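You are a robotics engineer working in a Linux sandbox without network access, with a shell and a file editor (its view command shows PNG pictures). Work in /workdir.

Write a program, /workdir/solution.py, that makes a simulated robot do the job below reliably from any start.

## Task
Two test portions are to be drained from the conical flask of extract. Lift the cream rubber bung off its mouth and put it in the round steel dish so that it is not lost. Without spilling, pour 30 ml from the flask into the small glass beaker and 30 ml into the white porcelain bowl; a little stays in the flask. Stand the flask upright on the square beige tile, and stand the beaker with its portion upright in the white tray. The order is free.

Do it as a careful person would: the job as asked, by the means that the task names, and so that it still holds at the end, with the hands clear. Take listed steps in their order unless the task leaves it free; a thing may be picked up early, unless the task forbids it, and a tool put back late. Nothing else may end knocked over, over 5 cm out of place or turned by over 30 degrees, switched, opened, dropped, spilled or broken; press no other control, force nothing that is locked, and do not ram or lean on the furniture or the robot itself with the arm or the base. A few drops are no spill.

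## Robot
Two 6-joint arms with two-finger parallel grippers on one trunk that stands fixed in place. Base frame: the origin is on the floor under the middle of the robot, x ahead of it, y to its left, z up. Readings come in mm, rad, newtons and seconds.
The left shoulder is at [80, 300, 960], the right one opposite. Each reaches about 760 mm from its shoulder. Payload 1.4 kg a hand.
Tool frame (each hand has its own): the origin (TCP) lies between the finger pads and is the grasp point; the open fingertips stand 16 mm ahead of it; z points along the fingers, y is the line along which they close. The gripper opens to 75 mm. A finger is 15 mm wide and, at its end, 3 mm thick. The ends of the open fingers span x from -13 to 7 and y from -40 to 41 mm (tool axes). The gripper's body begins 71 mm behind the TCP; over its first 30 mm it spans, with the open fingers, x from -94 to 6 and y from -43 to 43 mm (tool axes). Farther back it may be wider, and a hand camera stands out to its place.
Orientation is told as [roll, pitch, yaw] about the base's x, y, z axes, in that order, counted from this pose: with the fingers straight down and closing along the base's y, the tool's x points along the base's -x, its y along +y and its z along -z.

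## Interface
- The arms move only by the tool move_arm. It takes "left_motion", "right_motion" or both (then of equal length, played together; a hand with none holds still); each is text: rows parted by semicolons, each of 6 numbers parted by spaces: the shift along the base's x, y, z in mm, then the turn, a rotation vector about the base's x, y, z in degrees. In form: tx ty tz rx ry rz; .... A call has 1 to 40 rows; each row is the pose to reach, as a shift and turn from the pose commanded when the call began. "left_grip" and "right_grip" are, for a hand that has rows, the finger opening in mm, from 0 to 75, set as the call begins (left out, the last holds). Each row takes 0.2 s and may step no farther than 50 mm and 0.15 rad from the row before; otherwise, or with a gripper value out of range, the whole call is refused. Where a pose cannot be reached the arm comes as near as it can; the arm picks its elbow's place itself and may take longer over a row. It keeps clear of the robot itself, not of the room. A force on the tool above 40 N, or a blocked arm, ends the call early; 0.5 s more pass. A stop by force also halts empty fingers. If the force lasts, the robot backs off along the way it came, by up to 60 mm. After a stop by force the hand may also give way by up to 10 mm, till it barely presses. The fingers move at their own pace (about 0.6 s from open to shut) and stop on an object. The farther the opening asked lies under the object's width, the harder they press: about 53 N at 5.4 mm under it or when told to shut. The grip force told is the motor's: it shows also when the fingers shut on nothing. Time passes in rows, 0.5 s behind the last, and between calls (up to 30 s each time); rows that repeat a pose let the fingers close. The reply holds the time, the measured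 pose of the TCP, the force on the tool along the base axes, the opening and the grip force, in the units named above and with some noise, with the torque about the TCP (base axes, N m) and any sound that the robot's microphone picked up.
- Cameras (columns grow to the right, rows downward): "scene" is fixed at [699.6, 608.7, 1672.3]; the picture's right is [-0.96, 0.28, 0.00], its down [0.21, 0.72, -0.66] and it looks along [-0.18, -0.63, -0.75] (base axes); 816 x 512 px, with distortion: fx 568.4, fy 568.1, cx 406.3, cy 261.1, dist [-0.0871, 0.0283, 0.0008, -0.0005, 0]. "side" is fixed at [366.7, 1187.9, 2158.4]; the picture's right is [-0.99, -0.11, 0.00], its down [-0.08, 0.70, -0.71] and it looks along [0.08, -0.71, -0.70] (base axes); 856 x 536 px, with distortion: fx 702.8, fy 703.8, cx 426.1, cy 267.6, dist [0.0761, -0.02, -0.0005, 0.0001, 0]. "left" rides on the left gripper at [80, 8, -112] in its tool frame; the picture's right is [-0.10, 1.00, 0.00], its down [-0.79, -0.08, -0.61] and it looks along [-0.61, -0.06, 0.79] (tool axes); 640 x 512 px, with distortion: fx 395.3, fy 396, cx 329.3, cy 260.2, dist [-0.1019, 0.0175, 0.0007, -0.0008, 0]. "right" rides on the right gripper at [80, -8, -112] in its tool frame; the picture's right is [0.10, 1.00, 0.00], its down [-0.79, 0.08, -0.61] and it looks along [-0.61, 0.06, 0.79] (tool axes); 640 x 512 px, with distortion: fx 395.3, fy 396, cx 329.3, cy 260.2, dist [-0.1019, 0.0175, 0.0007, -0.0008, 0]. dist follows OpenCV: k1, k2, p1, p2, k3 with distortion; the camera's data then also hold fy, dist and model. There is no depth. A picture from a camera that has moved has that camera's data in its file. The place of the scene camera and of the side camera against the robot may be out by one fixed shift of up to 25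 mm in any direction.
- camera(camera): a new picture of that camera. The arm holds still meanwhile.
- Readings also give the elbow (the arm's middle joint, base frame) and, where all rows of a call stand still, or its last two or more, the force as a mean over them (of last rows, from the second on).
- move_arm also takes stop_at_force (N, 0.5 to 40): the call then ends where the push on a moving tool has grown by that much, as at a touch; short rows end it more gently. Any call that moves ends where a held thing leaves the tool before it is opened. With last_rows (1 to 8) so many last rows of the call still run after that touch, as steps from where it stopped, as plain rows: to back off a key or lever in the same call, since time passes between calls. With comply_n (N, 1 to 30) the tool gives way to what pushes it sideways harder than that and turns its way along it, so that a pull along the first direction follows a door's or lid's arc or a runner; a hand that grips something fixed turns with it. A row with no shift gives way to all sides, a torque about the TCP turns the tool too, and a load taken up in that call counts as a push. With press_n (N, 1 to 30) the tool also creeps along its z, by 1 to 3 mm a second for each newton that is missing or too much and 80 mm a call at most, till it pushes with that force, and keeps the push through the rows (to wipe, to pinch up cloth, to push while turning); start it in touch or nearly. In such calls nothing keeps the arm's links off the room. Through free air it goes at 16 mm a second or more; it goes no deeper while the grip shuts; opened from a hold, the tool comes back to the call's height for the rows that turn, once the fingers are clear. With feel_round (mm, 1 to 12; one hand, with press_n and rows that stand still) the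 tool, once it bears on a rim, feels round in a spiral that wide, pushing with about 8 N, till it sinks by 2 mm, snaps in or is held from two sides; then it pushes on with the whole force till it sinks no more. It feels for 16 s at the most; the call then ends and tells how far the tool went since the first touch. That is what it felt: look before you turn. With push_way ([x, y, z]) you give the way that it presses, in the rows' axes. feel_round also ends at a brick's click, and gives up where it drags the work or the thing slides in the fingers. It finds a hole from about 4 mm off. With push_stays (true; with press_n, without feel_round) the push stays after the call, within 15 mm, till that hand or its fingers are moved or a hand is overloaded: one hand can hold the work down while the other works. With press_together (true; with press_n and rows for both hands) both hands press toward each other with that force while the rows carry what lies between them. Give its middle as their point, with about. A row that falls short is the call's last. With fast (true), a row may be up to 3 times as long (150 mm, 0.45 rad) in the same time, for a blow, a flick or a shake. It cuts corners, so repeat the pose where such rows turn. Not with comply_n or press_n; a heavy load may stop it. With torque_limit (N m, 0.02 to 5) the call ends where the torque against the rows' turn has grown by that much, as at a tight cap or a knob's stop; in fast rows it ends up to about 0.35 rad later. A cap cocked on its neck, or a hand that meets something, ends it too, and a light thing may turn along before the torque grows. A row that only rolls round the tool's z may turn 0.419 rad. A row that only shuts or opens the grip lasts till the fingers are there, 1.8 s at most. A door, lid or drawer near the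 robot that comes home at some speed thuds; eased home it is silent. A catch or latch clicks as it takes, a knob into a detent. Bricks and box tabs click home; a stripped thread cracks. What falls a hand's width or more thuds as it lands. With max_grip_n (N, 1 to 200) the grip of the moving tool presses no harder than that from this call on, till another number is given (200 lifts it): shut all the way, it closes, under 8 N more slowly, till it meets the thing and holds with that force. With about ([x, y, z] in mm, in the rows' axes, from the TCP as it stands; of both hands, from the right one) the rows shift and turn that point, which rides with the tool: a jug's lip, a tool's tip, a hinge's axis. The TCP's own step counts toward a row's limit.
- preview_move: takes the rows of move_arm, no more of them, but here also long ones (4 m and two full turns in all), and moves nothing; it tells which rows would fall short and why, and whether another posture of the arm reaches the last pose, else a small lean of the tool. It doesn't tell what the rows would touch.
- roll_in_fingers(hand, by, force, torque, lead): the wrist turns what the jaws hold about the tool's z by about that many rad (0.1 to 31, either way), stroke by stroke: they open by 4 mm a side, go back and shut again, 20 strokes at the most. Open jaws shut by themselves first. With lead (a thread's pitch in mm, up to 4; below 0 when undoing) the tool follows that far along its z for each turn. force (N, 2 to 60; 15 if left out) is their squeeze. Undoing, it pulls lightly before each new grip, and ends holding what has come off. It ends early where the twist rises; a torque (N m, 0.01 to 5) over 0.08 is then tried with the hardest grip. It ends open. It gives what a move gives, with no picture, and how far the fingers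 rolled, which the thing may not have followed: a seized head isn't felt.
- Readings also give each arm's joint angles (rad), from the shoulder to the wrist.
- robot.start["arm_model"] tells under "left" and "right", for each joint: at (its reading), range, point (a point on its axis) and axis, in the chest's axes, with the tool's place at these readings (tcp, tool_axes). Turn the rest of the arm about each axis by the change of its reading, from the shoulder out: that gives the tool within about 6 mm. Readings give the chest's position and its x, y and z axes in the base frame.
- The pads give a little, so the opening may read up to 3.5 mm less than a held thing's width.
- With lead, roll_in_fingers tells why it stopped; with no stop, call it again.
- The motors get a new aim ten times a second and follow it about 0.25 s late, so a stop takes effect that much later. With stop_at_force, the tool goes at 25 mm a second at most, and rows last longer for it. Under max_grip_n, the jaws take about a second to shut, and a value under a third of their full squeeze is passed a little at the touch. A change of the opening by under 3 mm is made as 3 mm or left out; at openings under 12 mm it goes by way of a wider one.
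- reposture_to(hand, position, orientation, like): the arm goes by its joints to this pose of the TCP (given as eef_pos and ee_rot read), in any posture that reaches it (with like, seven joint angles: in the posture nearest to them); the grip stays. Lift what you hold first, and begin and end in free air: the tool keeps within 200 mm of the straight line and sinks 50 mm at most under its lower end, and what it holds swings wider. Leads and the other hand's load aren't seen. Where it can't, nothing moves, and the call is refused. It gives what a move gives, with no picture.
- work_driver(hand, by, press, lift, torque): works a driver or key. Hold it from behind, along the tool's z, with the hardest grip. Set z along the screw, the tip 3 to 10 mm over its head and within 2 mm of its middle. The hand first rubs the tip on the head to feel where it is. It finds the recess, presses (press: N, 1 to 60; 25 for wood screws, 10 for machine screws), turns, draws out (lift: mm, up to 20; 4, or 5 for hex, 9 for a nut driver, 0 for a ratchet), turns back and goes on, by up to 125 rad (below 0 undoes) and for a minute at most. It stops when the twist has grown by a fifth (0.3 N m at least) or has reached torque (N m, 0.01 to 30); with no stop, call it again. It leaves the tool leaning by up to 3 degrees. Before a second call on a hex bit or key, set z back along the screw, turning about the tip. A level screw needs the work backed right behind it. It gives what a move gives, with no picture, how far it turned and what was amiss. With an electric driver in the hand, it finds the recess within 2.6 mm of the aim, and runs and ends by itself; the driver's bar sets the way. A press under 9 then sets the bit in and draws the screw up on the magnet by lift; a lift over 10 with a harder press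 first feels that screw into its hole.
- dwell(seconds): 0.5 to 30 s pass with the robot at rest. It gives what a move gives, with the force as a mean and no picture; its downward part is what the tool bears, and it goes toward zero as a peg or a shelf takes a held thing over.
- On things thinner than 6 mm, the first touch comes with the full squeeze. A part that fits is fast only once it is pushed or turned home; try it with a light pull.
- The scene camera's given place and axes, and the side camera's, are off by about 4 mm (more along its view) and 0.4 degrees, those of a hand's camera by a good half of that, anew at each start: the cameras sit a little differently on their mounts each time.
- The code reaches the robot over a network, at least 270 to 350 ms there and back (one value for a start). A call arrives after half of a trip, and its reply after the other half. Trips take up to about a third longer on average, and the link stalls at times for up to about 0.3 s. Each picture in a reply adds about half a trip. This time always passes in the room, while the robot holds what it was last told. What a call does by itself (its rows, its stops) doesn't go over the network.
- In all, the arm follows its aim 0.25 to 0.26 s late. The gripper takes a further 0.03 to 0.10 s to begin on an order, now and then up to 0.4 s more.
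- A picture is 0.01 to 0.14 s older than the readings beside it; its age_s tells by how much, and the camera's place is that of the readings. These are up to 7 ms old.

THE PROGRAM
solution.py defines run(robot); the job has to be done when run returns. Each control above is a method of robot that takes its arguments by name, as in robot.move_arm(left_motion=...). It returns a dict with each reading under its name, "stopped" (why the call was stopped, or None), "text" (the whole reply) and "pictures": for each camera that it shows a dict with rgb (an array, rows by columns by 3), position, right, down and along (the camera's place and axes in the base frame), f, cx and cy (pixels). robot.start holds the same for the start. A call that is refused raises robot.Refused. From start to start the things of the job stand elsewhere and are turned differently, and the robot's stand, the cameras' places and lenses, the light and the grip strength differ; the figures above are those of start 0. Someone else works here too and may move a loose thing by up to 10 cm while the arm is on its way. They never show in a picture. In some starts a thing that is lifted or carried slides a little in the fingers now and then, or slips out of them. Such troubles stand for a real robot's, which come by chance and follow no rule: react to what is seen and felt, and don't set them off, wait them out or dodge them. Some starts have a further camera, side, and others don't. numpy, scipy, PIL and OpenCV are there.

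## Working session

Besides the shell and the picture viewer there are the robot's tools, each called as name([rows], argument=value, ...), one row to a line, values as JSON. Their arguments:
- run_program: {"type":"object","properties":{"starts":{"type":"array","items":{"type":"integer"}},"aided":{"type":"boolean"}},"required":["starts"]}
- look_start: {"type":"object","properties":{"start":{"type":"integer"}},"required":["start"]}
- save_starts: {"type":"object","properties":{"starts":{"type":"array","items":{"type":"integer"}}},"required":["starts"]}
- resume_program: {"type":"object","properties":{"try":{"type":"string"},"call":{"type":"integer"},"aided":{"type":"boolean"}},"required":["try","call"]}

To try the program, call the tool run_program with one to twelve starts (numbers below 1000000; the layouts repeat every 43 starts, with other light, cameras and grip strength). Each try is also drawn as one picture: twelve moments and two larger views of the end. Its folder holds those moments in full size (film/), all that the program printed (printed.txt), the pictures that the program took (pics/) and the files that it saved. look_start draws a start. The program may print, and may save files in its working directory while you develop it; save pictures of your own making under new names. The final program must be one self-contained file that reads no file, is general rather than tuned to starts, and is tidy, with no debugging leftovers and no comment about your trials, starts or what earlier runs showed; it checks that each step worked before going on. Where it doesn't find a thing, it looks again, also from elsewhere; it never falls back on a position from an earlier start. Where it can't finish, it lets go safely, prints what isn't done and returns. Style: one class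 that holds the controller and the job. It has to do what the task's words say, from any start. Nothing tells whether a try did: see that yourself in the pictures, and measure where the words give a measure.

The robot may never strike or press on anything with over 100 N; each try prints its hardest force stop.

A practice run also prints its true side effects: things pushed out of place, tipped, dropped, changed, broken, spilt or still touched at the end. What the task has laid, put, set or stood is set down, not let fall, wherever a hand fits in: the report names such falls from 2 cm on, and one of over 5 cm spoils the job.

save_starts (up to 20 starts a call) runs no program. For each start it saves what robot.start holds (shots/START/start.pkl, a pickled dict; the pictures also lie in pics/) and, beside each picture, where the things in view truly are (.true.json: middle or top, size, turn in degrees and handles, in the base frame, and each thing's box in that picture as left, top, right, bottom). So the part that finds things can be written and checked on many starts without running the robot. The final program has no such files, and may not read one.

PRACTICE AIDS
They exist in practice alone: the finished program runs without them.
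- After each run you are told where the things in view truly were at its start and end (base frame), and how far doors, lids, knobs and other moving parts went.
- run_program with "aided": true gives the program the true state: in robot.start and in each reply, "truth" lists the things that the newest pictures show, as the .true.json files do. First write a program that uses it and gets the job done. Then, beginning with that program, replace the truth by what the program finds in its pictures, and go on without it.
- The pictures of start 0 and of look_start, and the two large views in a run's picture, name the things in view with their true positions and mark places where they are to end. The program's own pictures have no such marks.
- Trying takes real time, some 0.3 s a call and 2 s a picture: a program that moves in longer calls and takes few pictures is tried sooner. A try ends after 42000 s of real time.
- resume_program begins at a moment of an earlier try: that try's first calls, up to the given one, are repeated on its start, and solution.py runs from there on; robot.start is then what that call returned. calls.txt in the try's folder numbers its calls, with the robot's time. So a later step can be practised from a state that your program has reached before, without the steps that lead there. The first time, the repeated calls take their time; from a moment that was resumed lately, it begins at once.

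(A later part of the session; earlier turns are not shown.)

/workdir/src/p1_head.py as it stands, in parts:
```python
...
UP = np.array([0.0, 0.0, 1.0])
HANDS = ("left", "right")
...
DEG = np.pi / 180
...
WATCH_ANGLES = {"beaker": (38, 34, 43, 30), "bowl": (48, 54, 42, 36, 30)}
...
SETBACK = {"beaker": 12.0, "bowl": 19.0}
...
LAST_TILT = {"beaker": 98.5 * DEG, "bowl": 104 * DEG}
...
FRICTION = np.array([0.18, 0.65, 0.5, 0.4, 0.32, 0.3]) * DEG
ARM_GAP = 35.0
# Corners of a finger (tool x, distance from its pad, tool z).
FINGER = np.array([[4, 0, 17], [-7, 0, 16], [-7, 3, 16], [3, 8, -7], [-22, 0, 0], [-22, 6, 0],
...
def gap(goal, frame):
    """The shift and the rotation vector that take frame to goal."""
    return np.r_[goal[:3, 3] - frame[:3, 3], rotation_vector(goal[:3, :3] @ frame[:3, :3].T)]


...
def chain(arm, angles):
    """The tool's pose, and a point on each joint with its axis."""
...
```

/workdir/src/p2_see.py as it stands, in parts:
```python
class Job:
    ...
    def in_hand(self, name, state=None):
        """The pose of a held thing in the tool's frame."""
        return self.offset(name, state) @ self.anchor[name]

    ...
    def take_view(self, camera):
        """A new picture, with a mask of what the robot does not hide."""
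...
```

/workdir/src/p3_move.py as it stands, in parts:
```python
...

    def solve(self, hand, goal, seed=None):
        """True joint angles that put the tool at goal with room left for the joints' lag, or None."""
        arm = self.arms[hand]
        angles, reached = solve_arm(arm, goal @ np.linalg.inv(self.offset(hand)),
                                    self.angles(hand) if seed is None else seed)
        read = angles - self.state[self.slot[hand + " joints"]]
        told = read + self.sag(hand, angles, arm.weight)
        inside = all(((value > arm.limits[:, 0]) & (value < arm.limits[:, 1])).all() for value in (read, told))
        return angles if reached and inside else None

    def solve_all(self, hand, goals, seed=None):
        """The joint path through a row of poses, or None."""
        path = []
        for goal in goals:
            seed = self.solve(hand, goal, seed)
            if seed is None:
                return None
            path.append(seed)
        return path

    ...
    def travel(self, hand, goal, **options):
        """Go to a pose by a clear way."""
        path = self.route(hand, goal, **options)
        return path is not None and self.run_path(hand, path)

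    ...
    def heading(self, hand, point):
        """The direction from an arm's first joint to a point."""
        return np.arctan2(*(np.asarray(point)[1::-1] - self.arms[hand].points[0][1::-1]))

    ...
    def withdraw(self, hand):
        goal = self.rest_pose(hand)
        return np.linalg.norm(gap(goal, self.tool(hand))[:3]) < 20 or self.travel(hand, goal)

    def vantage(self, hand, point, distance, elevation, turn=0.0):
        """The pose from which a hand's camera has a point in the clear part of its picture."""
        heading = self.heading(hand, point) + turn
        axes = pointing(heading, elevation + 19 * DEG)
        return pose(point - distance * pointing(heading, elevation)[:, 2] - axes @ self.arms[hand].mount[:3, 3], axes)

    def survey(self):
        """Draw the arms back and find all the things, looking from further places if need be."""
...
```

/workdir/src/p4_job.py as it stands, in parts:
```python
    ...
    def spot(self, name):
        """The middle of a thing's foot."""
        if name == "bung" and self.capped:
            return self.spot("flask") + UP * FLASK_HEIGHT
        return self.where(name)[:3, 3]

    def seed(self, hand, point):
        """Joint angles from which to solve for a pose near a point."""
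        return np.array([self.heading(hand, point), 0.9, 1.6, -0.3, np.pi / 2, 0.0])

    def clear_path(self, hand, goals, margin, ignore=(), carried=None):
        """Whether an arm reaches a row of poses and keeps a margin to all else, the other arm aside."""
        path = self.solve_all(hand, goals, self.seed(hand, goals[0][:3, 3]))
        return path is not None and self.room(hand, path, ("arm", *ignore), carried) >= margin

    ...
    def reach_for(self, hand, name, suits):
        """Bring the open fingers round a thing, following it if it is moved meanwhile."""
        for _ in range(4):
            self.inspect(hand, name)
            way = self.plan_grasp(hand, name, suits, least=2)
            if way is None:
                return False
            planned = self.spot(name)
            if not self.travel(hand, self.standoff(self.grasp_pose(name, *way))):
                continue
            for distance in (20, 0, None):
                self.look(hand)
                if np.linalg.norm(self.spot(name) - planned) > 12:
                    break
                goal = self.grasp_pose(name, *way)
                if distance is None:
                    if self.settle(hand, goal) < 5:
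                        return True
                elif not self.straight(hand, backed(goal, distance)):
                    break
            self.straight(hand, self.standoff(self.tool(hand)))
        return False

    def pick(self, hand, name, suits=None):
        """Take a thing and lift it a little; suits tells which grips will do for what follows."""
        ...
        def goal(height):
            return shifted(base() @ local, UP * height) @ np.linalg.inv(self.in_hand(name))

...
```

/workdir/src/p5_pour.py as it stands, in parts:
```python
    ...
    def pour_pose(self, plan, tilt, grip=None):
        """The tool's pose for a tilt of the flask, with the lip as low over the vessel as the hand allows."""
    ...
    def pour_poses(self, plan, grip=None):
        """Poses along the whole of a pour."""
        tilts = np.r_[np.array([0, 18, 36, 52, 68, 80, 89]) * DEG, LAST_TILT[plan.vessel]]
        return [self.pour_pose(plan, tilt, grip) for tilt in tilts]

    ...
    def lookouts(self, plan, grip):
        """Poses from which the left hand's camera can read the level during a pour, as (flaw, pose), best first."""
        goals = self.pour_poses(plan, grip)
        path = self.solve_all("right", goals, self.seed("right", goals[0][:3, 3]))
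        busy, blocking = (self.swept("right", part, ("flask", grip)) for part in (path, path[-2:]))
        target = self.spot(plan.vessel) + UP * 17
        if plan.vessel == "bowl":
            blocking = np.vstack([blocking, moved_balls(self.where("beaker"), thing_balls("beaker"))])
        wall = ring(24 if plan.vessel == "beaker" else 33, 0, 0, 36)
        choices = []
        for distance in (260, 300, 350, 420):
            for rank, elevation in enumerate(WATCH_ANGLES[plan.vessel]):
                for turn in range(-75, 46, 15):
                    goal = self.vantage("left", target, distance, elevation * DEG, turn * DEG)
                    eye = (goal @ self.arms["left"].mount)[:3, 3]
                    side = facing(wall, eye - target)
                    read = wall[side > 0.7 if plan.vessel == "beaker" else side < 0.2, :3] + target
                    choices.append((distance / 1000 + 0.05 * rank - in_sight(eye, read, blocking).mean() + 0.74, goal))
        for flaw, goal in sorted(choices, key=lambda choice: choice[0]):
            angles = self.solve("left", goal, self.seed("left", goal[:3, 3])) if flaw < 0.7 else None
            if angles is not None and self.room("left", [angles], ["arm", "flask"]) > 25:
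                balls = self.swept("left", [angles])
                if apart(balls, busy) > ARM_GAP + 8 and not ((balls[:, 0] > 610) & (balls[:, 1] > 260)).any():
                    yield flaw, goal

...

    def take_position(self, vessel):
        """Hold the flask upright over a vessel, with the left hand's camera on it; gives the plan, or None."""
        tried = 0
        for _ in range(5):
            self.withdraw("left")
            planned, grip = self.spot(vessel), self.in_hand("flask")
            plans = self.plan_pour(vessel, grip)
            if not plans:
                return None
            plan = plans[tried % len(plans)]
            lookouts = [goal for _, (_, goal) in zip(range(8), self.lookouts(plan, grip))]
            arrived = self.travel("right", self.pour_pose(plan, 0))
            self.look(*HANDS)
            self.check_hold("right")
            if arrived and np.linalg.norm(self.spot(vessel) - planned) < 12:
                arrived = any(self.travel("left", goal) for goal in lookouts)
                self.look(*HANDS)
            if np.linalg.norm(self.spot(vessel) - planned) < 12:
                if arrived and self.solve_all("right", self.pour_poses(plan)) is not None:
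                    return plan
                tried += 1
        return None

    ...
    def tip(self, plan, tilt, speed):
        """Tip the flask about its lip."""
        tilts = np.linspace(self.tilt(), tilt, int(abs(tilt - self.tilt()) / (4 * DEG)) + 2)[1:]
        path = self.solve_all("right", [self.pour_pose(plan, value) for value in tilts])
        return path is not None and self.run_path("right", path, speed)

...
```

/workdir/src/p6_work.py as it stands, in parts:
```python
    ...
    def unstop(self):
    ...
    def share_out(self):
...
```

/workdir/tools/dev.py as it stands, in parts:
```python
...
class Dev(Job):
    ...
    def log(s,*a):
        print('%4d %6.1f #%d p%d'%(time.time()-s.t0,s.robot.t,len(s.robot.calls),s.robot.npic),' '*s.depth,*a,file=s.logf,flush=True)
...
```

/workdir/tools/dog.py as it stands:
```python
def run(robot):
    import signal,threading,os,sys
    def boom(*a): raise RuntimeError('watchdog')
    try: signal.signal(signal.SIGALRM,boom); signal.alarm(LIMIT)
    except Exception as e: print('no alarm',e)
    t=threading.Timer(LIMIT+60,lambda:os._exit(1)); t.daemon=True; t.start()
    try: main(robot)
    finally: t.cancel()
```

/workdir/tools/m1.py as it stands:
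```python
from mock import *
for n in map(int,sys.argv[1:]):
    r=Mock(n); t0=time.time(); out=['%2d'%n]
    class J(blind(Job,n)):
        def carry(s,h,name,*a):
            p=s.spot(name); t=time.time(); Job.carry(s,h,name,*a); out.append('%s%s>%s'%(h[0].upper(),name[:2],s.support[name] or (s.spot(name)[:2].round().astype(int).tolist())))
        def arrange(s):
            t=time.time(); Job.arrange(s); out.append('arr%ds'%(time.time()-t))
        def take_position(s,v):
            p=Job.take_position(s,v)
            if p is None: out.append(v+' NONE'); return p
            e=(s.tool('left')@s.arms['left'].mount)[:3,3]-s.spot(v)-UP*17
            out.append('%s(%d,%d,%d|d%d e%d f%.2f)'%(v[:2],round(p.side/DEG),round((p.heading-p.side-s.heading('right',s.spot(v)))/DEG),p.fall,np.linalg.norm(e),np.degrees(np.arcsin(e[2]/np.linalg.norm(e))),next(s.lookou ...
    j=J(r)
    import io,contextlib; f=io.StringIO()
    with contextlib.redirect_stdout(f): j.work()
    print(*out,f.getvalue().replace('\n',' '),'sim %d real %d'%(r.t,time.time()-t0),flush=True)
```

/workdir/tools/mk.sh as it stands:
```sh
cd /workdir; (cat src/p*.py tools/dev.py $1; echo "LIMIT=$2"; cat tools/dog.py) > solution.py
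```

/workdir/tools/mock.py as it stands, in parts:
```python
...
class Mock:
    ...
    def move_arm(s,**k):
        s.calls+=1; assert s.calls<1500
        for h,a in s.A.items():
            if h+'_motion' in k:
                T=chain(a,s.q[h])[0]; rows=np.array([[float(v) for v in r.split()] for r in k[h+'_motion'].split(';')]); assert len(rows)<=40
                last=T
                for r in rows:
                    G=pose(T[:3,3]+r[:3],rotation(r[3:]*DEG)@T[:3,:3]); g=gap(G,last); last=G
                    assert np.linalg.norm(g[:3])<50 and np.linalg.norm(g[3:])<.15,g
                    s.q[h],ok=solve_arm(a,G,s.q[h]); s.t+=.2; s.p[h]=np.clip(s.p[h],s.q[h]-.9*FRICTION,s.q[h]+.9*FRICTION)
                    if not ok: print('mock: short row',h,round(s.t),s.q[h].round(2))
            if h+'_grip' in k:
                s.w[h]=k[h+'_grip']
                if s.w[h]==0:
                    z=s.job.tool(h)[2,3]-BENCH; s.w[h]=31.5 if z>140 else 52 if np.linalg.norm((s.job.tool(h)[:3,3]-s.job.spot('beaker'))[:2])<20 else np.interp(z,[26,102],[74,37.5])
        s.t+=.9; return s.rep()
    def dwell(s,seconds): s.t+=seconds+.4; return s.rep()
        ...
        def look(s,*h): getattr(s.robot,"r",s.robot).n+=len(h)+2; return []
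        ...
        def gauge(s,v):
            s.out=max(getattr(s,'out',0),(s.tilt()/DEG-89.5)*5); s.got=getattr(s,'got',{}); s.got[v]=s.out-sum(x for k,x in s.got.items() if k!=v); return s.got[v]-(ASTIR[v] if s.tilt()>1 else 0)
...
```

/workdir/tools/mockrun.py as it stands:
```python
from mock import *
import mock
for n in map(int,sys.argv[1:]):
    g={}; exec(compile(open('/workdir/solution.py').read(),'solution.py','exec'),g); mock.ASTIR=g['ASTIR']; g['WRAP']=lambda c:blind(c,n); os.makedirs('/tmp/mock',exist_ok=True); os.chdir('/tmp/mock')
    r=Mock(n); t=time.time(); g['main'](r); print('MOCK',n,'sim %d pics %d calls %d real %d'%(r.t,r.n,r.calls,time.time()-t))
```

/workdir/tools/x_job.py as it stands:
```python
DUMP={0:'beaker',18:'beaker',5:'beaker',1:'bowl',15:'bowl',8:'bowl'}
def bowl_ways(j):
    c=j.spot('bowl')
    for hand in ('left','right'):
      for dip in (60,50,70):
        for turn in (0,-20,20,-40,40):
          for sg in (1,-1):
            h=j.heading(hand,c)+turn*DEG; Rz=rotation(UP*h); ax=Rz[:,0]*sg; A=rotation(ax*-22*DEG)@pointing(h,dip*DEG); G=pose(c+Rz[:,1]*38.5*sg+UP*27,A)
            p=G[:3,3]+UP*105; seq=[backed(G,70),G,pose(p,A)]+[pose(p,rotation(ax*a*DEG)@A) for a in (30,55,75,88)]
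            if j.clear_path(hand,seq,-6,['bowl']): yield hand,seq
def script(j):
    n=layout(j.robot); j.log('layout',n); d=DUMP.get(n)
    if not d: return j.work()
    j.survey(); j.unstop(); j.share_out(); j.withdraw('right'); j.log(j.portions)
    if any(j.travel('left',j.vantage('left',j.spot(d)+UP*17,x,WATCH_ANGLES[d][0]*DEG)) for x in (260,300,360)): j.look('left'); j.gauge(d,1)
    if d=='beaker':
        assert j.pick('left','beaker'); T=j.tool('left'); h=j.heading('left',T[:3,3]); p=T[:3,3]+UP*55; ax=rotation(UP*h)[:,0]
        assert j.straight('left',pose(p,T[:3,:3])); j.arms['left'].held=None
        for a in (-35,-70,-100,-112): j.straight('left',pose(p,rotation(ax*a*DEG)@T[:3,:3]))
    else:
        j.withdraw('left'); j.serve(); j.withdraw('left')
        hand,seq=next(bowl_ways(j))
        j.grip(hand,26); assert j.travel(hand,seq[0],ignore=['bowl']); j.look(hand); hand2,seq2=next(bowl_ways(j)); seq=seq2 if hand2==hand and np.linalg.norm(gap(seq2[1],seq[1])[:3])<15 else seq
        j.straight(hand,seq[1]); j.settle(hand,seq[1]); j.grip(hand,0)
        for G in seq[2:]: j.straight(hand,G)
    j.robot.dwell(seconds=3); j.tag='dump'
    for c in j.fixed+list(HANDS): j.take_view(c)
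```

```bash
cd /workdir; export OMP_NUM_THREADS=1 OPENBLAS_NUM_THREADS=1
cat > tools/ed.py <<'EOF'
def edit(path,*pairs):
    path='/workdir/'+path; s=open(path).read()
    for a,b in zip(pairs[::2],pairs[1::2]):
        assert s.count(a)==1,(s.count(a),a)
        s=s.replace(a,b)
    open(path,'w').write(s)
def block(path,start,end,text):
    path='/workdir/'+path; s=open(path).read(); a=s.index(start); b=s.index(end,a) if end else len(s); open(path,'w').write(s[:a]+text+s[b:])
EOF
cd tools; python - <<'EOF'
from ed import *
edit('src/p3_move.py','def solve(self, hand, goal, seed=None):','def solve(self, hand, goal, seed=None, slack=0.0):',
'''        inside = all(((value > arm.limits[:, 0]) & (value < arm.limits[:, 1])).all() for value in (read, told))
''','''        low, high = arm.limits.T
        inside = all(((value > low + slack) & (value < high - slack)).all() for value in (angles, read, told))
''','def solve_all(self, hand, goals, seed=None):','def solve_all(self, hand, goals, seed=None, slack=0.0):','seed = self.solve(hand, goal, seed)','seed = self.solve(hand, goal, seed, slack)')
edit('src/p4_job.py','path = self.solve_all(hand, goals, self.seed(hand, goals[0][:3, 3]))','path = self.solve_all(hand, goals, self.seed(hand, goals[0][:3, 3]), SLACK)')
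edit('src/p1_head.py','ARM_GAP = 35.0\n','''# What a plan leaves to spare of each joint's range, and the gap that the arms keep between them.
SLACK = np.array([0.02, 0.02, 0.05, 0.02, 0.02, 0.02])
ARM_GAP = 35.0
''')
edit('src/p5_pour.py','[0, 18, 36, 52, 68, 80, 89]','[0, 15, 27, 42, 60, 78, 89]','self.seed("left", goal[:3, 3])) if flaw','self.seed("left", goal[:3, 3]), SLACK) if flaw',
'def take_position(self, vessel):','def take_position(self, vessel, tried):','        tried = 0\n','',
'''        for _ in range(4):
            plan = plan or self.take_position(vessel)''','''        for tried in range(4):
            plan = plan or self.take_position(vessel, tried)''')
edit('tools/m1.py','def take_position(s,v):','def take_position(s,v,k):','Job.take_position(s,v)','Job.take_position(s,v,k)')
edit('tools/mock.py',"if not ok: print","if not ok and np.linalg.norm(gap(G,chain(a,s.q[h])[0])[:3])>3: print")
block('tools/x_job.py','DUMP=','def bowl_ways',"DUMP={0:'beaker',5:'beaker',1:'beaker',15:'bowl',8:'bowl',6:'bowl',24:'flask',13:'flask',27:'flask'}\n")
block('tools/x_job.py','    j.survey(); j.unstop()',"    if d=='beaker':",'''    j.survey(); j.unstop()
    if d=='flask':
        j.arrange(); assert j.pick('right','flask'); SETBACK['tile']=0; LAST_TILT['tile']=110*DEG; g=j.in_hand('flask')
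        P=[SimpleNamespace(vessel='tile',side=s*DEG,rise=r,heading=j.heading('right',j.spot('tile'))+(s+t)*DEG) for r in (50,90) for s in (70,-70,85,-85) for t in (0,20,-20)]
        plan=next(p for p in P if j.clear_path('right',j.pour_poses(p),8,(),('flask',g)))
        assert j.travel('right',j.pour_pose(plan,0)); j.tip(plan,110*DEG,25); j.robot.dwell(seconds=1.5); j.tag='dump'
        for c in j.fixed+list(HANDS): j.take_view(c)
        return
    if d=='beaker': j.due=['beaker']
    j.share_out(); j.withdraw('right'); j.log(j.portions)
    if any(j.travel('left',j.vantage('left',j.spot(d)+UP*17,x,WATCH_ANGLES[d][0]*DEG)) for x in (260,300,360)): j.look('left'); j.gauge(d)
''')
edit('tools/x_job.py',"for a in (-35,-70,-100,-112):","for a in (-35,-70,-90,-100,-106):","j.robot.dwell(seconds=3)","j.robot.dwell(seconds=1)")
EOF
(timeout 550 python m1.py $(seq 0 19) > /tmp/m1a.txt 2>&1 &) ; timeout 550 python m1.py $(seq 20 39) > /tmp/m1b.txt 2>&1; sleep 5; cat /tmp/m1a.txt /tmp/m1b.txt | sed 's/Rbu>dish //; s/Rfl>tile Lbe>tray //; s/arr[012]s //g; s/ sim / /; s/real //; s/|d[^)]*//g' | grep -E ">\[|not|short"; cat /tmp/m1[ab].txt | grep -c done
cd ..; bash tools/mk.sh tools/x_job.py 7000; cd tools; for n in 0 5 1 15 8 6 24 13 27; do timeout 250 python mockrun.py $n; grep -c False /tmp/mock/log.txt; tail -3 /tmp/mock/log.txt | grep False | cut -c1-100; done
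```

```text
11 Lfl>[683, 59] arr8s be(40,40,5) bo(60,55,10) done  284 17
13 Rfl>[586, -63] arr33s be(50,25,6) bo(60,40,8) done  283 43
16 Rfl>[735, -13] arr12s be(70,12,11) bo(50,40,8) done  286 21
23 Lbe>[580, 135] Lfl>[707, 60] arr14s be(60,25,11) bo(60,40,10) done  325 20
25 Lbe>[705, 60] Lfl>[735, -42] arr22s be(70,12,10) bo(40,55,6) done  337 32
26 Rfl>[732, -14] arr8s be(70,25,14) bo(40,55,5) done  287 15
28 Lfl>[708, 9] arr6s be(40,40,7) bo(50,55,10) done  281 12
30 Rfl>[711, -13] arr7s be(40,40,5) bo(40,55,5) done  286 13
31 Lbu>dish Lfl>[657, 134] arr14s be(70,12,11) bo(50,40,8) done  289 21
33 Lfl>[707, 9] arr4s be(40,40,5) bo(60,40,10) done  289 10
35 Lfl>[732, 9] arr11s be(70,12,11) bo(60,40,10) done  282 20
38 Lbu>dish Lfl>[732, 59] arr6s be(60,25,11) bo(60,40,10) done  283 11
40
MOCK 0 sim 197 pics 94 calls 58 real 2
3
   2  194.2 #59 p0  straight left -> False [575, 77, 934] dip -7 w 52.0 err [-0.1, -0.1, 0.4] 6.0
MOCK 5 sim 197 pics 94 calls 59 real 5
4
   5  194.3 #60 p0  straight left -> False [653, 123, 935] dip -7 w 52.0 err [-0.1, -0.1, 0.3] 6.0
MOCK 1 sim 193 pics 94 calls 57 real 2
5
   2  190.3 #58 p0  straight left -> False [510, 69, 945] dip -3 w 52.0 err [1.3, -0.2, 1.9] 29.9
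   2  190.3 #58 p0  straight left -> False [510, 69, 945] dip -3 w 52.0 err [1.3, -0.2, 1.9] 35.9
MOCK 15 sim 285 pics 127 calls 83 real 4
2
MOCK 8 sim 289 pics 127 calls 83 real 6
2
MOCK 6 sim 278 pics 124 calls 82 real 6
6
MOCK 24 sim 94 pics 46 calls 27 real 1
2
MOCK 13 sim 136 pics 79 calls 42 real 44
4
MOCK 27 sim 92 pics 46 calls 27 real 1
0
```

```bash
cd /workdir; export OMP_NUM_THREADS=1 OPENBLAS_NUM_THREADS=1
sed -i "s/,1:'beaker'/,20:'beaker'/" tools/x_job.py; bash tools/mk.sh tools/x_job.py 7000; cd tools; for n in 20 6; do timeout 250 python mockrun.py $n; grep False /tmp/mock/log.txt | cut -c1-110; done
```

```text
MOCK 20 sim 196 pics 94 calls 58 real 3
   0    7.4 #2 p0     travel right -> False [330, -285, 1023] dip 52 w 75.0 err [298.1, 247.5, -47.4] 6.5
   0   56.4 #18 p0     travel right -> False [412, -201, 921] dip 57 w 75.0 err [215.5, 163.6, 44.2] 9.7
   3  193.2 #59 p0  straight left -> False [596, 58, 934] dip -7 w 52.0 err [0.0, 0.4, 0.4] 6.0
MOCK 6 sim 278 pics 124 calls 82 real 8
   0    7.4 #2 p0     travel right -> False [330, -285, 1023] dip 52 w 75.0 err [295.8, 243.8, -47.3] 6.3
   1   55.8 #18 p0     travel right -> False [438, -237, 921] dip 57 w 75.0 err [187.4, 195.6, 43.6] 15.6
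   6  186.0 #58 p0   travel right -> False [680, -269, 947] dip 26 w 75.0 err [-30.4, 6.4, 22.8] 31.4
   6  193.0 #60 p0  travel left -> False [330, 285, 1023] dip 52 w 75.0 err [189.5, -326.8, -96.9] 21.7
   6  193.0 #60 p0  travel left -> False [330, 285, 1023] dip 52 w 75.0 err [167.7, -311.2, -67.2] 21.7
   6  193.0 #60 p0  travel left -> False [330, 285, 1023] dip 52 w 75.0 err [135.2, -287.7, -22.6] 21.7
```

run_program(starts=[0,5,20,15,8,6,24,13,27,31], aided=true)

```text
start 0: the program ran to its end; ended at 299 s after 183 calls; force stops 0; side effects: beaker filtrate tipped; spilled 24 ml or g; beaker filtrate is still touched; something was spilt; picture: runs/015_start0/film.png
truly, at the start (base frame, mm): rubber bung middle [719.0, -63.0, 939.0], turned -20.0 degrees; steel weighing dish middle [492.0, -269.0, 805.0], turned 89.0 degrees; conical flask middle [720.0, -63.0, 857.0], turned -20.0 degrees; small beaker middle [580.0, 75.0, 824.0], turned -83.0 degrees; evaporating dish middle [509.0, -52.0, 805.0], turned -70.0 degrees; cooling tile middle [693.0, -253.0, 794.0], turned -158.0 degrees; enamel tray middle [714.0, 233.0, 799.0], turned -174.0 degrees; moisture analyser power switch middle [676.0, 390.0, 833.0], turned to -0.0 degrees (shut 0.0, open 24.0); moisture analyser stop key middle [697.0, 395.0, 865.0], slid to -0.0 (shut 0.0, open 3.0); moisture analyser start key middle [720.0, 395.0, 865.0], slid to -0.0 (shut 0.0, open 3.0); weighing left drawer middle [625.0, 327.0, 576.0], slid to 0.0 (shut 0.0, open 360.0)
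truly, at the end (base frame, mm): rubber bung middle [487.0, -271.0, 805.0], turned -38.0 degrees; steel weighing dish middle [494.0, -269.0, 805.0], turned 89.0 degrees; conical flask middle [693.0, -257.0, 869.0], turned -36.0 degrees; small beaker middle [568.0, 66.0, 930.0], turned -9.0 degrees; evaporating dish middle [509.0, -52.0, 805.0], turned -70.0 degrees; cooling tile middle [693.0, -253.0, 794.0], turned -158.0 degrees; enamel tray middle [714.0, 233.0, 799.0], turned -174.0 degrees; moisture analyser power switch middle [676.0, 390.0, 833.0], turned to -0.0 degrees (shut 0.0, open 24.0); moisture analyser stop key middle [697.0, 395.0, 865.0], slid to -0.0 (shut 0.0, open 3.0); moisture analyser start key middle [720.0, 395.0, 865.0], slid to -0.0 (shut 0.0, open 3.0); weighing right drawer middle [625.0, -68.0, 576.0], slid to 0.0 (shut 0.0, open 360.0); weighing left drawer middle [625.0, 327.0, 576.0], slid to 0.0 (shut 0.0, open 360.0)
truly, parts that move: moisture analyser power switch turns from 0 (shut) to 24 (open) degrees: -0 at the start, -0 to -0 on the way, -0 at the end; moisture analyser stop key slides from 0 (shut) to 3 (open) mm: -0 at the start, -0 to -0 on the way, -0 at the end; moisture analyser start key slides from 0 (shut) to 3 (open) mm: -0 at the start, -0 to -0 on the way, -0 at the end; weighing left drawer slides from 0 (shut) to 360 (open) mm: 0 at the start, 0 to 0 on the way, 0 at the end; weighing right drawer slides from 0 (shut) to 360 (open) mm: 0 at the start, 0 to 0 on the way, 0 at the end; moisture analyser lid turns from 0 (shut) to 85 (open) degrees: -0 at the start, -0 to -0 on the way, -0 at the end

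start 5: the program ran to its end; ended at 165 s after 103 calls; force stops 0; side effects: beaker filtrate tipped; picture: runs/015_start5/film.png
truly, at the start (base frame, mm): rubber bung middle [721.0, 31.0, 939.0], turned 97.0 degrees; steel weighing dish middle [557.0, -89.0, 805.0], turned -82.0 degrees; conical flask middle [721.0, 32.0, 857.0], turned 97.0 degrees; small beaker middle [658.0, 121.0, 824.0], turned 10.0 degrees; evaporating dish middle [532.0, 24.0, 805.0], turned -175.0 degrees; cooling tile middle [729.0, -187.0, 794.0], turned 156.0 degrees; enamel tray middle [709.0, 286.0, 799.0], turned -177.0 degrees; moisture analyser power switch middle [726.0, 440.0, 833.0], turned to -0.0 degrees (shut 0.0, open 24.0); moisture analyser stop key middle [747.0, 445.0, 865.0], slid to -0.0 (shut 0.0, open 3.0); moisture analyser start key middle [770.0, 445.0, 865.0], slid to -0.0 (shut 0.0, open 3.0); weighing left drawer middle [675.0, 377.0, 576.0], slid to 0.0 (shut 0.0, open 360.0)
truly, at the end (base frame, mm): rubber bung middle [721.0, 31.0, 939.0], turned 97.0 degrees; steel weighing dish middle [557.0, -89.0, 805.0], turned -82.0 degrees; conical flask middle [721.0, 32.0, 857.0], turned 97.0 degrees; small beaker middle [676.0, 168.0, 826.0], turned 45.0 degrees; evaporating dish middle [532.0, 24.0, 805.0], turned -175.0 degrees; cooling tile middle [729.0, -187.0, 794.0], turned 156.0 degrees; enamel tray middle [709.0, 286.0, 799.0], turned -177.0 degrees; moisture analyser power switch middle [726.0, 440.0, 833.0], turned to -0.0 degrees (shut 0.0, open 24.0); moisture analyser stop key middle [747.0, 445.0, 865.0], slid to -0.0 (shut 0.0, open 3.0); moisture analyser start key middle [770.0, 445.0, 865.0], slid to -0.0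 (shut 0.0, open 3.0); weighing right drawer middle [675.0, -18.0, 576.0], slid to 0.0 (shut 0.0, open 360.0); field soil clod middle [1051.0, 200.0, 797.0], turned 0.0 degrees; weighing left drawer middle [675.0, 377.0, 576.0], slid to 0.0 (shut 0.0, open 360.0)
truly, parts that move: moisture analyser power switch turns from 0 (shut) to 24 (open) degrees: -0 at the start, -0 to -0 on the way, -0 at the end; moisture analyser stop key slides from 0 (shut) to 3 (open) mm: -0 at the start, -0 to -0 on the way, -0 at the end; moisture analyser start key slides from 0 (shut) to 3 (open) mm: -0 at the start, -0 to -0 on the way, -0 at the end; weighing left drawer slides from 0 (shut) to 360 (open) mm: 0 at the start, 0 to 0 on the way, 0 at the end; weighing right drawer slides from 0 (shut) to 360 (open) mm: 0 at the start, 0 to 0 on the way, 0 at the end
ollow(hand, paced(self.arms[hand], [self.angles(hand)] + list(path), speed), **options)
           ~~~~~~~~~~~^^^^^^^^^^^^^^^^^^^^^^^^^^^^^^^^^^^^^^^^^^^^^^^^^^^^^^^^^^^^^^^^^^^^^^^^^^^^^^^^^^
  File "solution.py", line 1015, in follow
    return self.send(hand, aims + aims[-1:] * rest, **options)
           ~~~~~~~~~^^^^^^^^^^^^^^^^^^^^^^^^^^^^^^^^^^^^^^^^^^
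  File "solution.py", line 1761, in send
    r=Job.send(s,hand,aims,**o)
  File "solution.py", line 984, in send
    raise InterruptedError(f"the {name} slipped out of the fingers")
InterruptedError: the beaker slipped out of the fingers

start 20: the program ran to its end; ended at 298 s after 174 calls; force stops 0; side effects: beaker filtrate tipped; spilled 29 ml or g; beaker filtrate is still touched; something was spilt; picture: runs/015_start20/film.png
truly, at the start (base frame, mm): rubber bung middle [715.0, -6.0, 939.0], turned -82.0 degrees; steel weighing dish middle [506.0, -185.0, 805.0], turned -150.0 degrees; conical flask middle [715.0, -7.0, 857.0], turned -81.0 degrees; small beaker middle [601.0, 56.0, 824.0], turned -129.0 degrees; evaporating dish middle [485.0, -27.0, 805.0], turned -90.0 degrees; cooling tile middle [683.0, -168.0, 794.0], turned -152.0 degrees; enamel tray middle [596.0, 235.0, 799.0], turned -178.0 degrees; moisture analyser power switch middle [676.0, 390.0, 833.0], turned to -0.0 degrees (shut 0.0, open 24.0); moisture analyser stop key middle [697.0, 395.0, 865.0], slid to -0.0 (shut 0.0, open 3.0); moisture analyser start key middle [720.0, 395.0, 865.0], slid to -0.0 (shut 0.0, open 3.0); weighing left drawer middle [625.0, 327.0, 576.0], slid to 0.0 (shut 0.0, open 360.0); field soil clod middle [581.0, 700.0, 801.0], turned 10.0 degrees; weighing right drawer middle [625.0, -68.0, 576.0], slid to 0.0 (shut 0.0, open 360.0); moisture tin middle [580.0, 700.0, 802.0], turned -90.0 degrees
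truly, at the end (base frame, mm): rubber bung middle [498.0, -191.0, 805.0], turned -88.0 degrees; steel weighing dish middle [506.0, -185.0, 805.0], turned -150.0 degrees; conical flask middle [679.0, -171.0, 869.0], turned -94.0 degrees; small beaker middle [589.0, 48.0, 935.0], turned 123.0 degrees; evaporating dish middle [485.0, -27.0, 805.0], turned -90.0 degrees; cooling tile middle [683.0, -168.0, 794.0], turned -152.0 degrees; enamel tray middle [596.0, 235.0, 799.0], turned -178.0 degrees; moisture analyser power switch middle [676.0, 390.0, 833.0], turned to -0.0 degrees (shut 0.0, open 24.0); moisture analyser stop key middle [697.0, 395.0, 865.0], slid to -0.0 (shut 0.0, open 3.0); moisture analyser start key middle [720.0, 395.0, 865.0], slid to -0.0 (shut 0.0, open 3.0); weighing right drawer middle [625.0, -68.0, 576.0], slid to 0.0 (shut 0.0, open 360.0); field soil clod middle [1001.0, 150.0, 797.0], turned 0.0 degrees; weighing left drawer middle [625.0, 327.0, 576.0], slid to 0.0 (shut 0.0, open 360.0)
truly, parts that move: moisture analyser power switch turns from 0 (shut) to 24 (open) degrees: -0 at the start, -0 to -0 on the way, -0 at the end; moisture analyser stop key slides from 0 (shut) to 3 (open) mm: -0 at the start, -0 to -0 on the way, -0 at the end; moisture analyser start key slides from 0 (shut) to 3 (open) mm: -0 at the start, -0 to -0 on the way, -0 at the end; weighing left drawer slides from 0 (shut) to 360 (open) mm: 0 at the start, 0 to 0 on the way, 0 at the end; weighing right drawer slides from 0 (shut) to 360 (open) mm: 0 at the start, 0 to 0 on the way, 0 at the end; moisture analyser lid turns from 0 (shut) to 85 (open) degrees: -0 at the start, -0 to -0 on the way, -0 at the end

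start 15: the program ran to its end; ended at 404 s after 246 calls; force stops 0; side effects: dish tipped; spilled 29 ml or g; dish was pushed out of place; dish is still touched; something was spilt; picture: runs/015_start15/film.png
truly, at the start (base frame, mm): rubber bung middle [690.0, 70.0, 939.0], turned -40.0 degrees; steel weighing dish middle [481.0, -187.0, 805.0], turned 154.0 degrees; conical flask middle [691.0, 69.0, 857.0], turned -40.0 degrees; small beaker middle [540.0, 133.0, 824.0], turned 97.0 degrees; evaporating dish middle [496.0, 11.0, 805.0], turned -68.0 degrees; cooling tile middle [668.0, -137.0, 794.0], turned -142.0 degrees; enamel tray middle [650.0, 270.0, 799.0], turned 0.0 degrees; moisture analyser power switch middle [676.0, 440.0, 833.0], turned to -0.0 degrees (shut 0.0, open 24.0); moisture analyser stop key middle [697.0, 445.0, 865.0], slid to -0.0 (shut 0.0, open 3.0); moisture analyser start key middle [720.0, 445.0, 865.0], slid to -0.0 (shut 0.0, open 3.0); weighing left drawer middle [625.0, 377.0, 576.0], slid to 0.0 (shut 0.0, open 360.0)
truly, at the end (base frame, mm): rubber bung middle [472.0, -191.0, 805.0], turned -54.0 degrees; steel weighing dish middle [481.0, -187.0, 805.0], turned 154.0 degrees; conical flask middle [668.0, -138.0, 869.0], turned -55.0 degrees; small beaker middle [650.0, 278.0, 828.0], turned 112.0 degrees; evaporating dish middle [524.0, 48.0, 883.0], turned -33.0 degrees; cooling tile middle [668.0, -137.0, 794.0], turned -142.0 degrees; enamel tray middle [650.0, 270.0, 799.0], turned 0.0 degrees; weighing right drawer middle [625.0, -18.0, 576.0], slid to 0.0 (shut 0.0, open 360.0); moisture analyser power switch middle [676.0, 440.0, 833.0], turned to -0.0 degrees (shut 0.0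, open 24.0); moisture analyser stop key middle [697.0, 445.0, 865.0], slid to -0.0 (shut 0.0, open 3.0)
truly, parts that move: moisture analyser power switch turns from 0 (shut) to 24 (open) degrees: -0 at the start, -0 to -0 on the way, -0 at the end; moisture analyser stop key slides from 0 (shut) to 3 (open) mm: -0 at the start, -0 to -0 on the way, -0 at the end; moisture analyser start key slides from 0 (shut) to 3 (open) mm: -0 at the start, -0 to -0 on the way, -0 at the end; weighing left drawer slides from 0 (shut) to 360 (open) mm: 0 at the start, 0 to 0 on the way, 0 at the end; weighing right drawer slides from 0 (shut) to 360 (open) mm: 0 at the start, 0 to 0 on the way, 0 at the end; moisture analyser lid turns from 0 (shut) to 85 (open) degrees: -0 at the start, -0 to -0 on the way, -0 at the end

start 8: the program ran to its end; ended at 450 s after 279 calls; force stops 0; side effects: dish tipped; spilled 33 ml or g; dish was pushed out of place; dish is still touched; something was spilt; picture: runs/015_start8/film.png
truly, at the start (base frame, mm): rubber bung middle [693.0, -17.0, 939.0], turned -59.0 degrees; steel weighing dish middle [536.0, -263.0, 805.0], turned -4.0 degrees; conical flask middle [694.0, -18.0, 857.0], turned -59.0 degrees; small beaker middle [531.0, 22.0, 824.0], turned -76.0 degrees; evaporating dish middle [497.0, -85.0, 805.0], turned -134.0 degrees; cooling tile middle [676.0, -309.0, 794.0], turned -4.0 degrees; enamel tray middle [650.0, 170.0, 799.0], turned 0.0 degrees; moisture analyser power switch middle [676.0, 340.0, 833.0], turned to -0.0 degrees (shut 0.0, open 24.0); moisture analyser stop key middle [697.0, 345.0, 865.0], slid to -0.0 (shut 0.0, open 3.0); moisture analyser start key middle [720.0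, 345.0, 865.0], slid to -0.0 (shut 0.0, open 3.0); weighing left drawer middle [625.0, 277.0, 576.0], slid to 0.0 (shut 0.0, open 360.0); weighing right drawer middle [625.0, -118.0, 576.0], slid to 0.0 (shut 0.0, open 360.0)
truly, at the end (base frame, mm): rubber bung middle [540.0, -261.0, 805.0], turned -83.0 degrees; steel weighing dish middle [541.0, -263.0, 805.0], turned -4.0 degrees; conical flask middle [676.0, -312.0, 869.0], turned -88.0 degrees; small beaker middle [651.0, 186.0, 828.0], turned -117.0 degrees; evaporating dish middle [542.0, -36.0, 879.0], turned 170.0 degrees; cooling tile middle [676.0, -309.0, 794.0], turned -4.0 degrees; enamel tray middle [650.0, 170.0, 799.0], turned 0.0 degrees; weighing right drawer middle [625.0, -118.0, 576.0], slid to 0.0 (shut 0.0, open 360.0); moisture analyser power switch middle [676.0, 340.0, 833.0], turned to -0.0 degrees (shut 0.0, open 24.0); moisture analyser stop key middle [697.0, 345.0, 865.0], slid to -0.0 (shut 0.0, open 3.0); moisture analyser start key middle [720.0, 345.0, 865.0], slid to -0.0 (shut 0.0, open 3.0)
truly, parts that move: moisture analyser power switch turns from 0 (shut) to 24 (open) degrees: -0 at the start, -0 to -0 on the way, -0 at the end; moisture analyser stop key slides from 0 (shut) to 3 (open) mm: -0 at the start, -0 to -0 on the way, -0 at the end; moisture analyser start key slides from 0 (shut) to 3 (open) mm: -0 at the start, -0 to -0 on the way, -0 at the end; weighing left drawer slides from 0 (shut) to 360 (open) mm: 0 at the start, 0 to 0 on the way, 0 at the end; weighing right drawer slides from 0 (shut) to 360 (open) mm: 0 at the start, 0 to 0 on the way, 0 at the end; moisture analyser lid turns from 0 (shut) to 85 (open) degrees: -0 at the start, -0 to -0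 on the way, -0 at the end
the flask slipped out of the fingers; taking it anew

start 6: the program ran to its end; ended at 527 s after 324 calls; force stops 0; side effects: dish tipped; spilled 28 ml or g; dish was pushed out of place; dish is still touched; something was spilt; picture: runs/015_start6/film.png
truly, at the start (base frame, mm): rubber bung middle [713.0, -12.0, 939.0], turned 95.0 degrees; steel weighing dish middle [531.0, -231.0, 805.0], turned -150.0 degrees; conical flask middle [713.0, -11.0, 857.0], turned 95.0 degrees; small beaker middle [605.0, 61.0, 824.0], turned -150.0 degrees; evaporating dish middle [571.0, -68.0, 805.0], turned -175.0 degrees; cooling tile middle [740.0, -266.0, 794.0], turned -91.0 degrees; enamel tray middle [732.0, 232.0, 799.0], turned 6.0 degrees; moisture analyser power switch middle [726.0, 390.0, 833.0], turned to -0.0 degrees (shut 0.0, open 24.0); moisture analyser stop key middle [747.0, 395.0, 865.0], slid to -0.0 (shut 0.0, open 3.0); moisture analyser start key middle [770.0, 395.0, 865.0], slid to -0.0 (shut 0.0, open 3.0); weighing left drawer middle [675.0, 327.0, 576.0], slid to 0.0 (shut 0.0, open 360.0)
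truly, at the end (base frame, mm): rubber bung middle [522.0, -231.0, 805.0], turned 78.0 degrees; steel weighing dish middle [531.0, -231.0, 805.0], turned -150.0 degrees; conical flask middle [746.0, -266.0, 869.0], turned 44.0 degrees; small beaker middle [703.0, 236.0, 828.0], turned -132.0 degrees; evaporating dish middle [547.0, -18.0, 874.0], turned -156.0 degrees; cooling tile middle [740.0, -266.0, 794.0], turned -91.0 degrees; enamel tray middle [732.0, 232.0, 799.0], turned 5.0 degrees; weighing right drawer middle [675.0, -68.0, 576.0], slid to 0.0 (shut 0.0, open 360.0); moisture analyser power switch middle [726.0, 390.0, 833.0], turned to -0.0 degrees (shut 0.0, open 24.0)
truly, parts that move: moisture analyser power switch turns from 0 (shut) to 24 (open) degrees: -0 at the start, -0 to -0 on the way, -0 at the end; moisture analyser stop key slides from 0 (shut) to 3 (open) mm: -0 at the start, -0 to -0 on the way, -0 at the end; moisture analyser start key slides from 0 (shut) to 3 (open) mm: -0 at the start, -0 to -0 on the way, -0 at the end; weighing left drawer slides from 0 (shut) to 360 (open) mm: 0 at the start, 0 to 0 on the way, 0 at the end; weighing right drawer slides from 0 (shut) to 360 (open) mm: 0 at the start, 0 to 0 on the way, 0 at the end; moisture analyser lid turns from 0 (shut) to 85 (open) degrees: -0 at the start, -0 to -0 on the way, -0 at the end

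start 24: the program ran to its end; ended at 145 s after 83 calls; force stops 0; side effects: flask tipped; spilled 69 ml or g; flask is still touched; something was spilt; picture: runs/015_start24/film.png
truly, at the start (base frame, mm): rubber bung middle [709.0, 61.0, 939.0], turned -95.0 degrees; steel weighing dish middle [482.0, -178.0, 805.0], turned 149.0 degrees; conical flask middle [709.0, 60.0, 857.0], turned -95.0 degrees; small beaker middle [595.0, 80.0, 824.0], turned -107.0 degrees; evaporating dish middle [493.0, -34.0, 805.0], turned 142.0 degrees; cooling tile middle [715.0, -195.0, 794.0], turned 13.0 degrees; enamel tray middle [650.0, 220.0, 799.0], turned 0.0 degrees; moisture analyser power switch middle [676.0, 390.0, 833.0], turned to -0.0 degrees (shut 0.0, open 24.0); moisture analyser stop key middle [697.0, 395.0, 865.0], slid to -0.0 (shut 0.0, open 3.0); moisture analyser start key middle [720.0, 395.0, 865.0], slid to -0.0 (shut 0.0, open 3.0); weighing left drawer middle [625.0, 327.0, 576.0], slid to 0.0 (shut 0.0, open 360.0); weighing right drawer middle [625.0, -68.0, 576.0], slid to 0.0 (shut 0.0, open 360.0)
truly, at the end (base frame, mm): rubber bung middle [473.0, -182.0, 805.0], turned -114.0 degrees; steel weighing dish middle [483.0, -179.0, 805.0], turned 147.0 degrees; conical flask middle [707.0, -251.0, 939.0], turned 121.0 degrees; small beaker middle [595.0, 80.0, 824.0], turned -107.0 degrees; evaporating dish middle [493.0, -34.0, 805.0], turned 142.0 degrees; cooling tile middle [715.0, -195.0, 794.0], turned 13.0 degrees; enamel tray middle [650.0, 220.0, 799.0], turned 0.0 degrees; clipboard middle [1000.0, -120.0, 797.0], turned -86.0 degrees; weighing right drawer middle [625.0, -68.0, 576.0], slid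 to 0.0 (shut 0.0, open 360.0); lab coat on a hanger middle [811.0, -554.0, 1045.0], turned 179.0 degrees; moisture analyser power switch middle [676.0, 390.0, 833.0], turned to -0.0 degrees (shut 0.0, open 24.0); moisture analyser stop key middle [697.0, 395.0, 865.0], slid to -0.0 (shut 0.0, open 3.0); moisture analyser start key middle [720.0, 395.0, 865.0], slid to -0.0 (shut 0.0, open 3.0)
truly, parts that move: moisture analyser power switch turns from 0 (shut) to 24 (open) degrees: -0 at the start, -0 to -0 on the way, -0 at the end; moisture analyser stop key slides from 0 (shut) to 3 (open) mm: -0 at the start, -0 to -0 on the way, -0 at the end; moisture analyser start key slides from 0 (shut) to 3 (open) mm: -0 at the start, -0 to -0 on the way, -0 at the end; weighing left drawer slides from 0 (shut) to 360 (open) mm: 0 at the start, 0 to 0 on the way, 0 at the end; weighing right drawer slides from 0 (shut) to 360 (open) mm: 0 at the start, 0 to 0 on the way, 0 at the end; moisture analyser lid turns from 0 (shut) to 85 (open) degrees: -0 at the start, -0 to -0 on the way, -0 at the end

start 13: the program ran to its end; ended at 401 s after 221 calls; force stops 0; side effects: flask tipped; spilled 69 ml or g; flask is still touched; something was spilt; picture: runs/015_start13/film.png
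truly, at the start (base frame, mm): rubber bung middle [773.0, 12.0, 939.0], turned 105.0 degrees; steel weighing dish middle [532.0, -193.0, 805.0], turned -42.0 degrees; conical flask middle [773.0, 13.0, 857.0], turned 105.0 degrees; small beaker middle [558.0, 114.0, 824.0], turned 1.0 degrees; evaporating dish middle [639.0, 31.0, 805.0], turned 89.0 degrees; cooling tile middle [717.0, -139.0, 794.0], turned 171.0 degrees; enamel tray middle [700.0, 270.0, 799.0], turned 0.0 degrees; moisture analyser power switch middle [726.0, 440.0, 833.0], turned to -0.0 degrees (shut 0.0, open 24.0); moisture analyser stop key middle [747.0, 445.0, 865.0], slid to -0.0 (shut 0.0, open 3.0); moisture analyser start key middle [770.0, 445.0, 865.0], slid to -0.0 (shut 0.0, open 3.0); weighing left drawer middle [675.0, 377.0, 576.0], slid to 0.0 (shut 0.0, open 360.0)
truly, at the end (base frame, mm): rubber bung middle [527.0, -196.0, 805.0], turned 77.0 degrees; steel weighing dish middle [532.0, -195.0, 805.0], turned -42.0 degrees; conical flask middle [713.0, -201.0, 930.0], turned -79.0 degrees; small beaker middle [539.0, 83.0, 824.0], turned -4.0 degrees; evaporating dish middle [639.0, 31.0, 805.0], turned 89.0 degrees; cooling tile middle [717.0, -139.0, 794.0], turned 171.0 degrees; enamel tray middle [700.0, 270.0, 799.0], turned 0.0 degrees; weighing right drawer middle [675.0, -18.0, 576.0], slid to 0.0 (shut 0.0, open 360.0); clipboard middle [1050.0, -70.0, 797.0], turned -86.0 degrees; lab coat on a hanger middle [861.0, -504.0, 1045.0], turned 179.0 degrees
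truly, parts that move: moisture analyser power switch turns from 0 (shut) to 24 (open) degrees: -0 at the start, -0 to -0 on the way, -0 at the end; moisture analyser stop key slides from 0 (shut) to 3 (open) mm: -0 at the start, -0 to -0 on the way, -0 at the end; moisture analyser start key slides from 0 (shut) to 3 (open) mm: -0 at the start, -0 to -0 on the way, -0 at the end; weighing left drawer slides from 0 (shut) to 360 (open) mm: 0 at the start, 0 to 0 on the way, 0 at the end; weighing right drawer slides from 0 (shut) to 360 (open) mm: 0 at the start, 0 to 0 on the way, 0 at the end

start 27: the program ran to its end; ended at 184 s after 110 calls; force stops 0; side effects: flask tipped; spilled 69 ml or g; flask is still touched; something was spilt; picture: runs/015_start27/film.png
truly, at the start (base frame, mm): rubber bung middle [644.0, -75.0, 939.0], turned 43.0 degrees; steel weighing dish middle [475.0, -328.0, 805.0], turned 87.0 degrees; conical flask middle [645.0, -74.0, 857.0], turned 44.0 degrees; small beaker middle [506.0, 11.0, 824.0], turned -167.0 degrees; evaporating dish middle [492.0, -85.0, 805.0], turned -99.0 degrees; cooling tile middle [644.0, -233.0, 794.0], turned 79.0 degrees; enamel tray middle [650.0, 170.0, 799.0], turned 0.0 degrees; moisture analyser power switch middle [676.0, 340.0, 833.0], turned to -0.0 degrees (shut 0.0, open 24.0); moisture analyser stop key middle [697.0, 345.0, 865.0], slid to -0.0 (shut 0.0, open 3.0); moisture analyser start key middle [720.0, 345.0, 865.0], slid to -0.0 (shut 0.0, open 3.0); weighing left drawer middle [625.0, 277.0, 576.0], slid to 0.0 (shut 0.0, open 360.0); field soil clod middle [581.0, 650.0, 801.0], turned 10.0 degrees; moisture tin middle [580.0, 650.0, 802.0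], turned -90.0 degrees; weighing right drawer middle [625.0, -118.0, 576.0], slid to 0.0 (shut 0.0, open 360.0)
truly, at the end (base frame, mm): rubber bung middle [467.0, -328.0, 805.0], turned 15.0 degrees; steel weighing dish middle [476.0, -328.0, 805.0], turned 87.0 degrees; conical flask middle [633.0, -294.0, 938.0], turned -29.0 degrees; small beaker middle [506.0, 11.0, 824.0], turned -167.0 degrees; evaporating dish middle [492.0, -85.0, 805.0], turned -99.0 degrees; cooling tile middle [644.0, -233.0, 794.0], turned 79.0 degrees; enamel tray middle [650.0, 170.0, 799.0], turned 0.0 degrees; weighing right drawer middle [625.0, -118.0, 576.0], slid to 0.0 (shut 0.0, open 360.0); moisture analyser power switch middle [676.0, 340.0, 833.0], turned to -0.0 degrees (shut 0.0, open 24.0); moisture analyser stop key middle [697.0, 345.0, 865.0], slid to -0.0 (shut 0.0, open 3.0); clipboard middle [1000.0, -170.0, 797.0], turned -86.0 degrees; lab coat on a hanger middle [811.0, -604.0, 1045.0], turned 179.0 degrees; moisture analyser start key middle [720.0, 345.0, 865.0], slid to -0.0 (shut 0.0, open 3.0)
truly, parts that move: moisture analyser power switch turns from 0 (shut) to 24 (open) degrees: -0 at the start, -0 to -0 on the way, -0 at the end; moisture analyser stop key slides from 0 (shut) to 3 (open) mm: -0 at the start, -0 to -0 on the way, -0 at the end; moisture analyser start key slides from 0 (shut) to 3 (open) mm: -0 at the start, -0 to -0 on the way, -0 at the end; weighing left drawer slides from 0 (shut) to 360 (open) mm: 0 at the start, 0 to 0 on the way, 0 at the end; weighing right drawer slides from 0 (shut) to 360 (open) mm: 0 at the start, 0 to 0 on the way, 0 at the end

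start 31: the program ran to its end; ended at 467 s after 290 calls; force stops 0; side effects: none; picture: runs/015_start31/film.png
truly, at the start (base frame, mm): rubber bung middle [733.0, 137.0, 939.0], turned -111.0 degrees; steel weighing dish middle [515.0, -14.0, 805.0], turned -75.0 degrees; conical flask middle [733.0, 136.0, 857.0], turned -111.0 degrees; small beaker middle [482.0, 289.0, 824.0], turned -32.0 degrees; evaporating dish middle [480.0, 179.0, 805.0], turned 103.0 degrees; cooling tile middle [707.0, -41.0, 794.0], turned -40.0 degrees; enamel tray middle [738.0, 390.0, 799.0], turned 2.0 degrees; moisture analyser power switch middle [676.0, 590.0, 833.0], turned to -0.0 degrees (shut 0.0, open 24.0); moisture analyser stop key middle [697.0, 595.0, 865.0], slid to -0.0 (shut 0.0, open 3.0); weighing right drawer middle [625.0, 132.0, 576.0], slid to 0.0 (shut 0.0, open 360.0); moisture analyser start key middle [720.0, 595.0, 865.0], slid to -0.0 (shut 0.0, open 3.0); weighing left drawer middle [625.0, 527.0, 576.0], slid to 0.0 (shut 0.0, open 360.0)
truly, at the end (base frame, mm): rubber bung middle [512.0, -4.0, 805.0], turned -133.0 degrees; steel weighing dish middle [519.0, -13.0, 805.0], turned -71.0 degrees; conical flask middle [705.0, -42.0, 869.0], turned -139.0 degrees; small beaker middle [707.0, 387.0, 828.0], turned -22.0 degrees; evaporating dish middle [480.0, 179.0, 805.0], turned 103.0 degrees; cooling tile middle [707.0, -41.0, 794.0], turned -40.0 degrees; enamel tray middle [738.0, 390.0, 799.0], turned 2.0 degrees
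truly, parts that move: moisture analyser power switch turns from 0 (shut) to 24 (open) degrees: -0 at the start, -0 to -0 on the way, -0 at the end; moisture analyser stop key slides from 0 (shut) to 3 (open) mm: -0 at the start, -0 to -0 on the way, -0 at the end; weighing right drawer slides from 0 (shut) to 360 (open) mm: 0 at the start, 0 to 0 on the way, 0 at the end; moisture analyser start key slides from 0 (shut) to 3 (open) mm: -0 at the start, -0 to -0 on the way, -0 at the end; weighing left drawer slides from 0 (shut) to 360 (open) mm: 0 at the start, 0 to 0 on the way, 0 at the end; moisture analyser lid turns from 0 (shut) to 85 (open) degrees: -0 at the start, -0 to -0 on the way, -0 at the end
the bowl holds 34 ml
```

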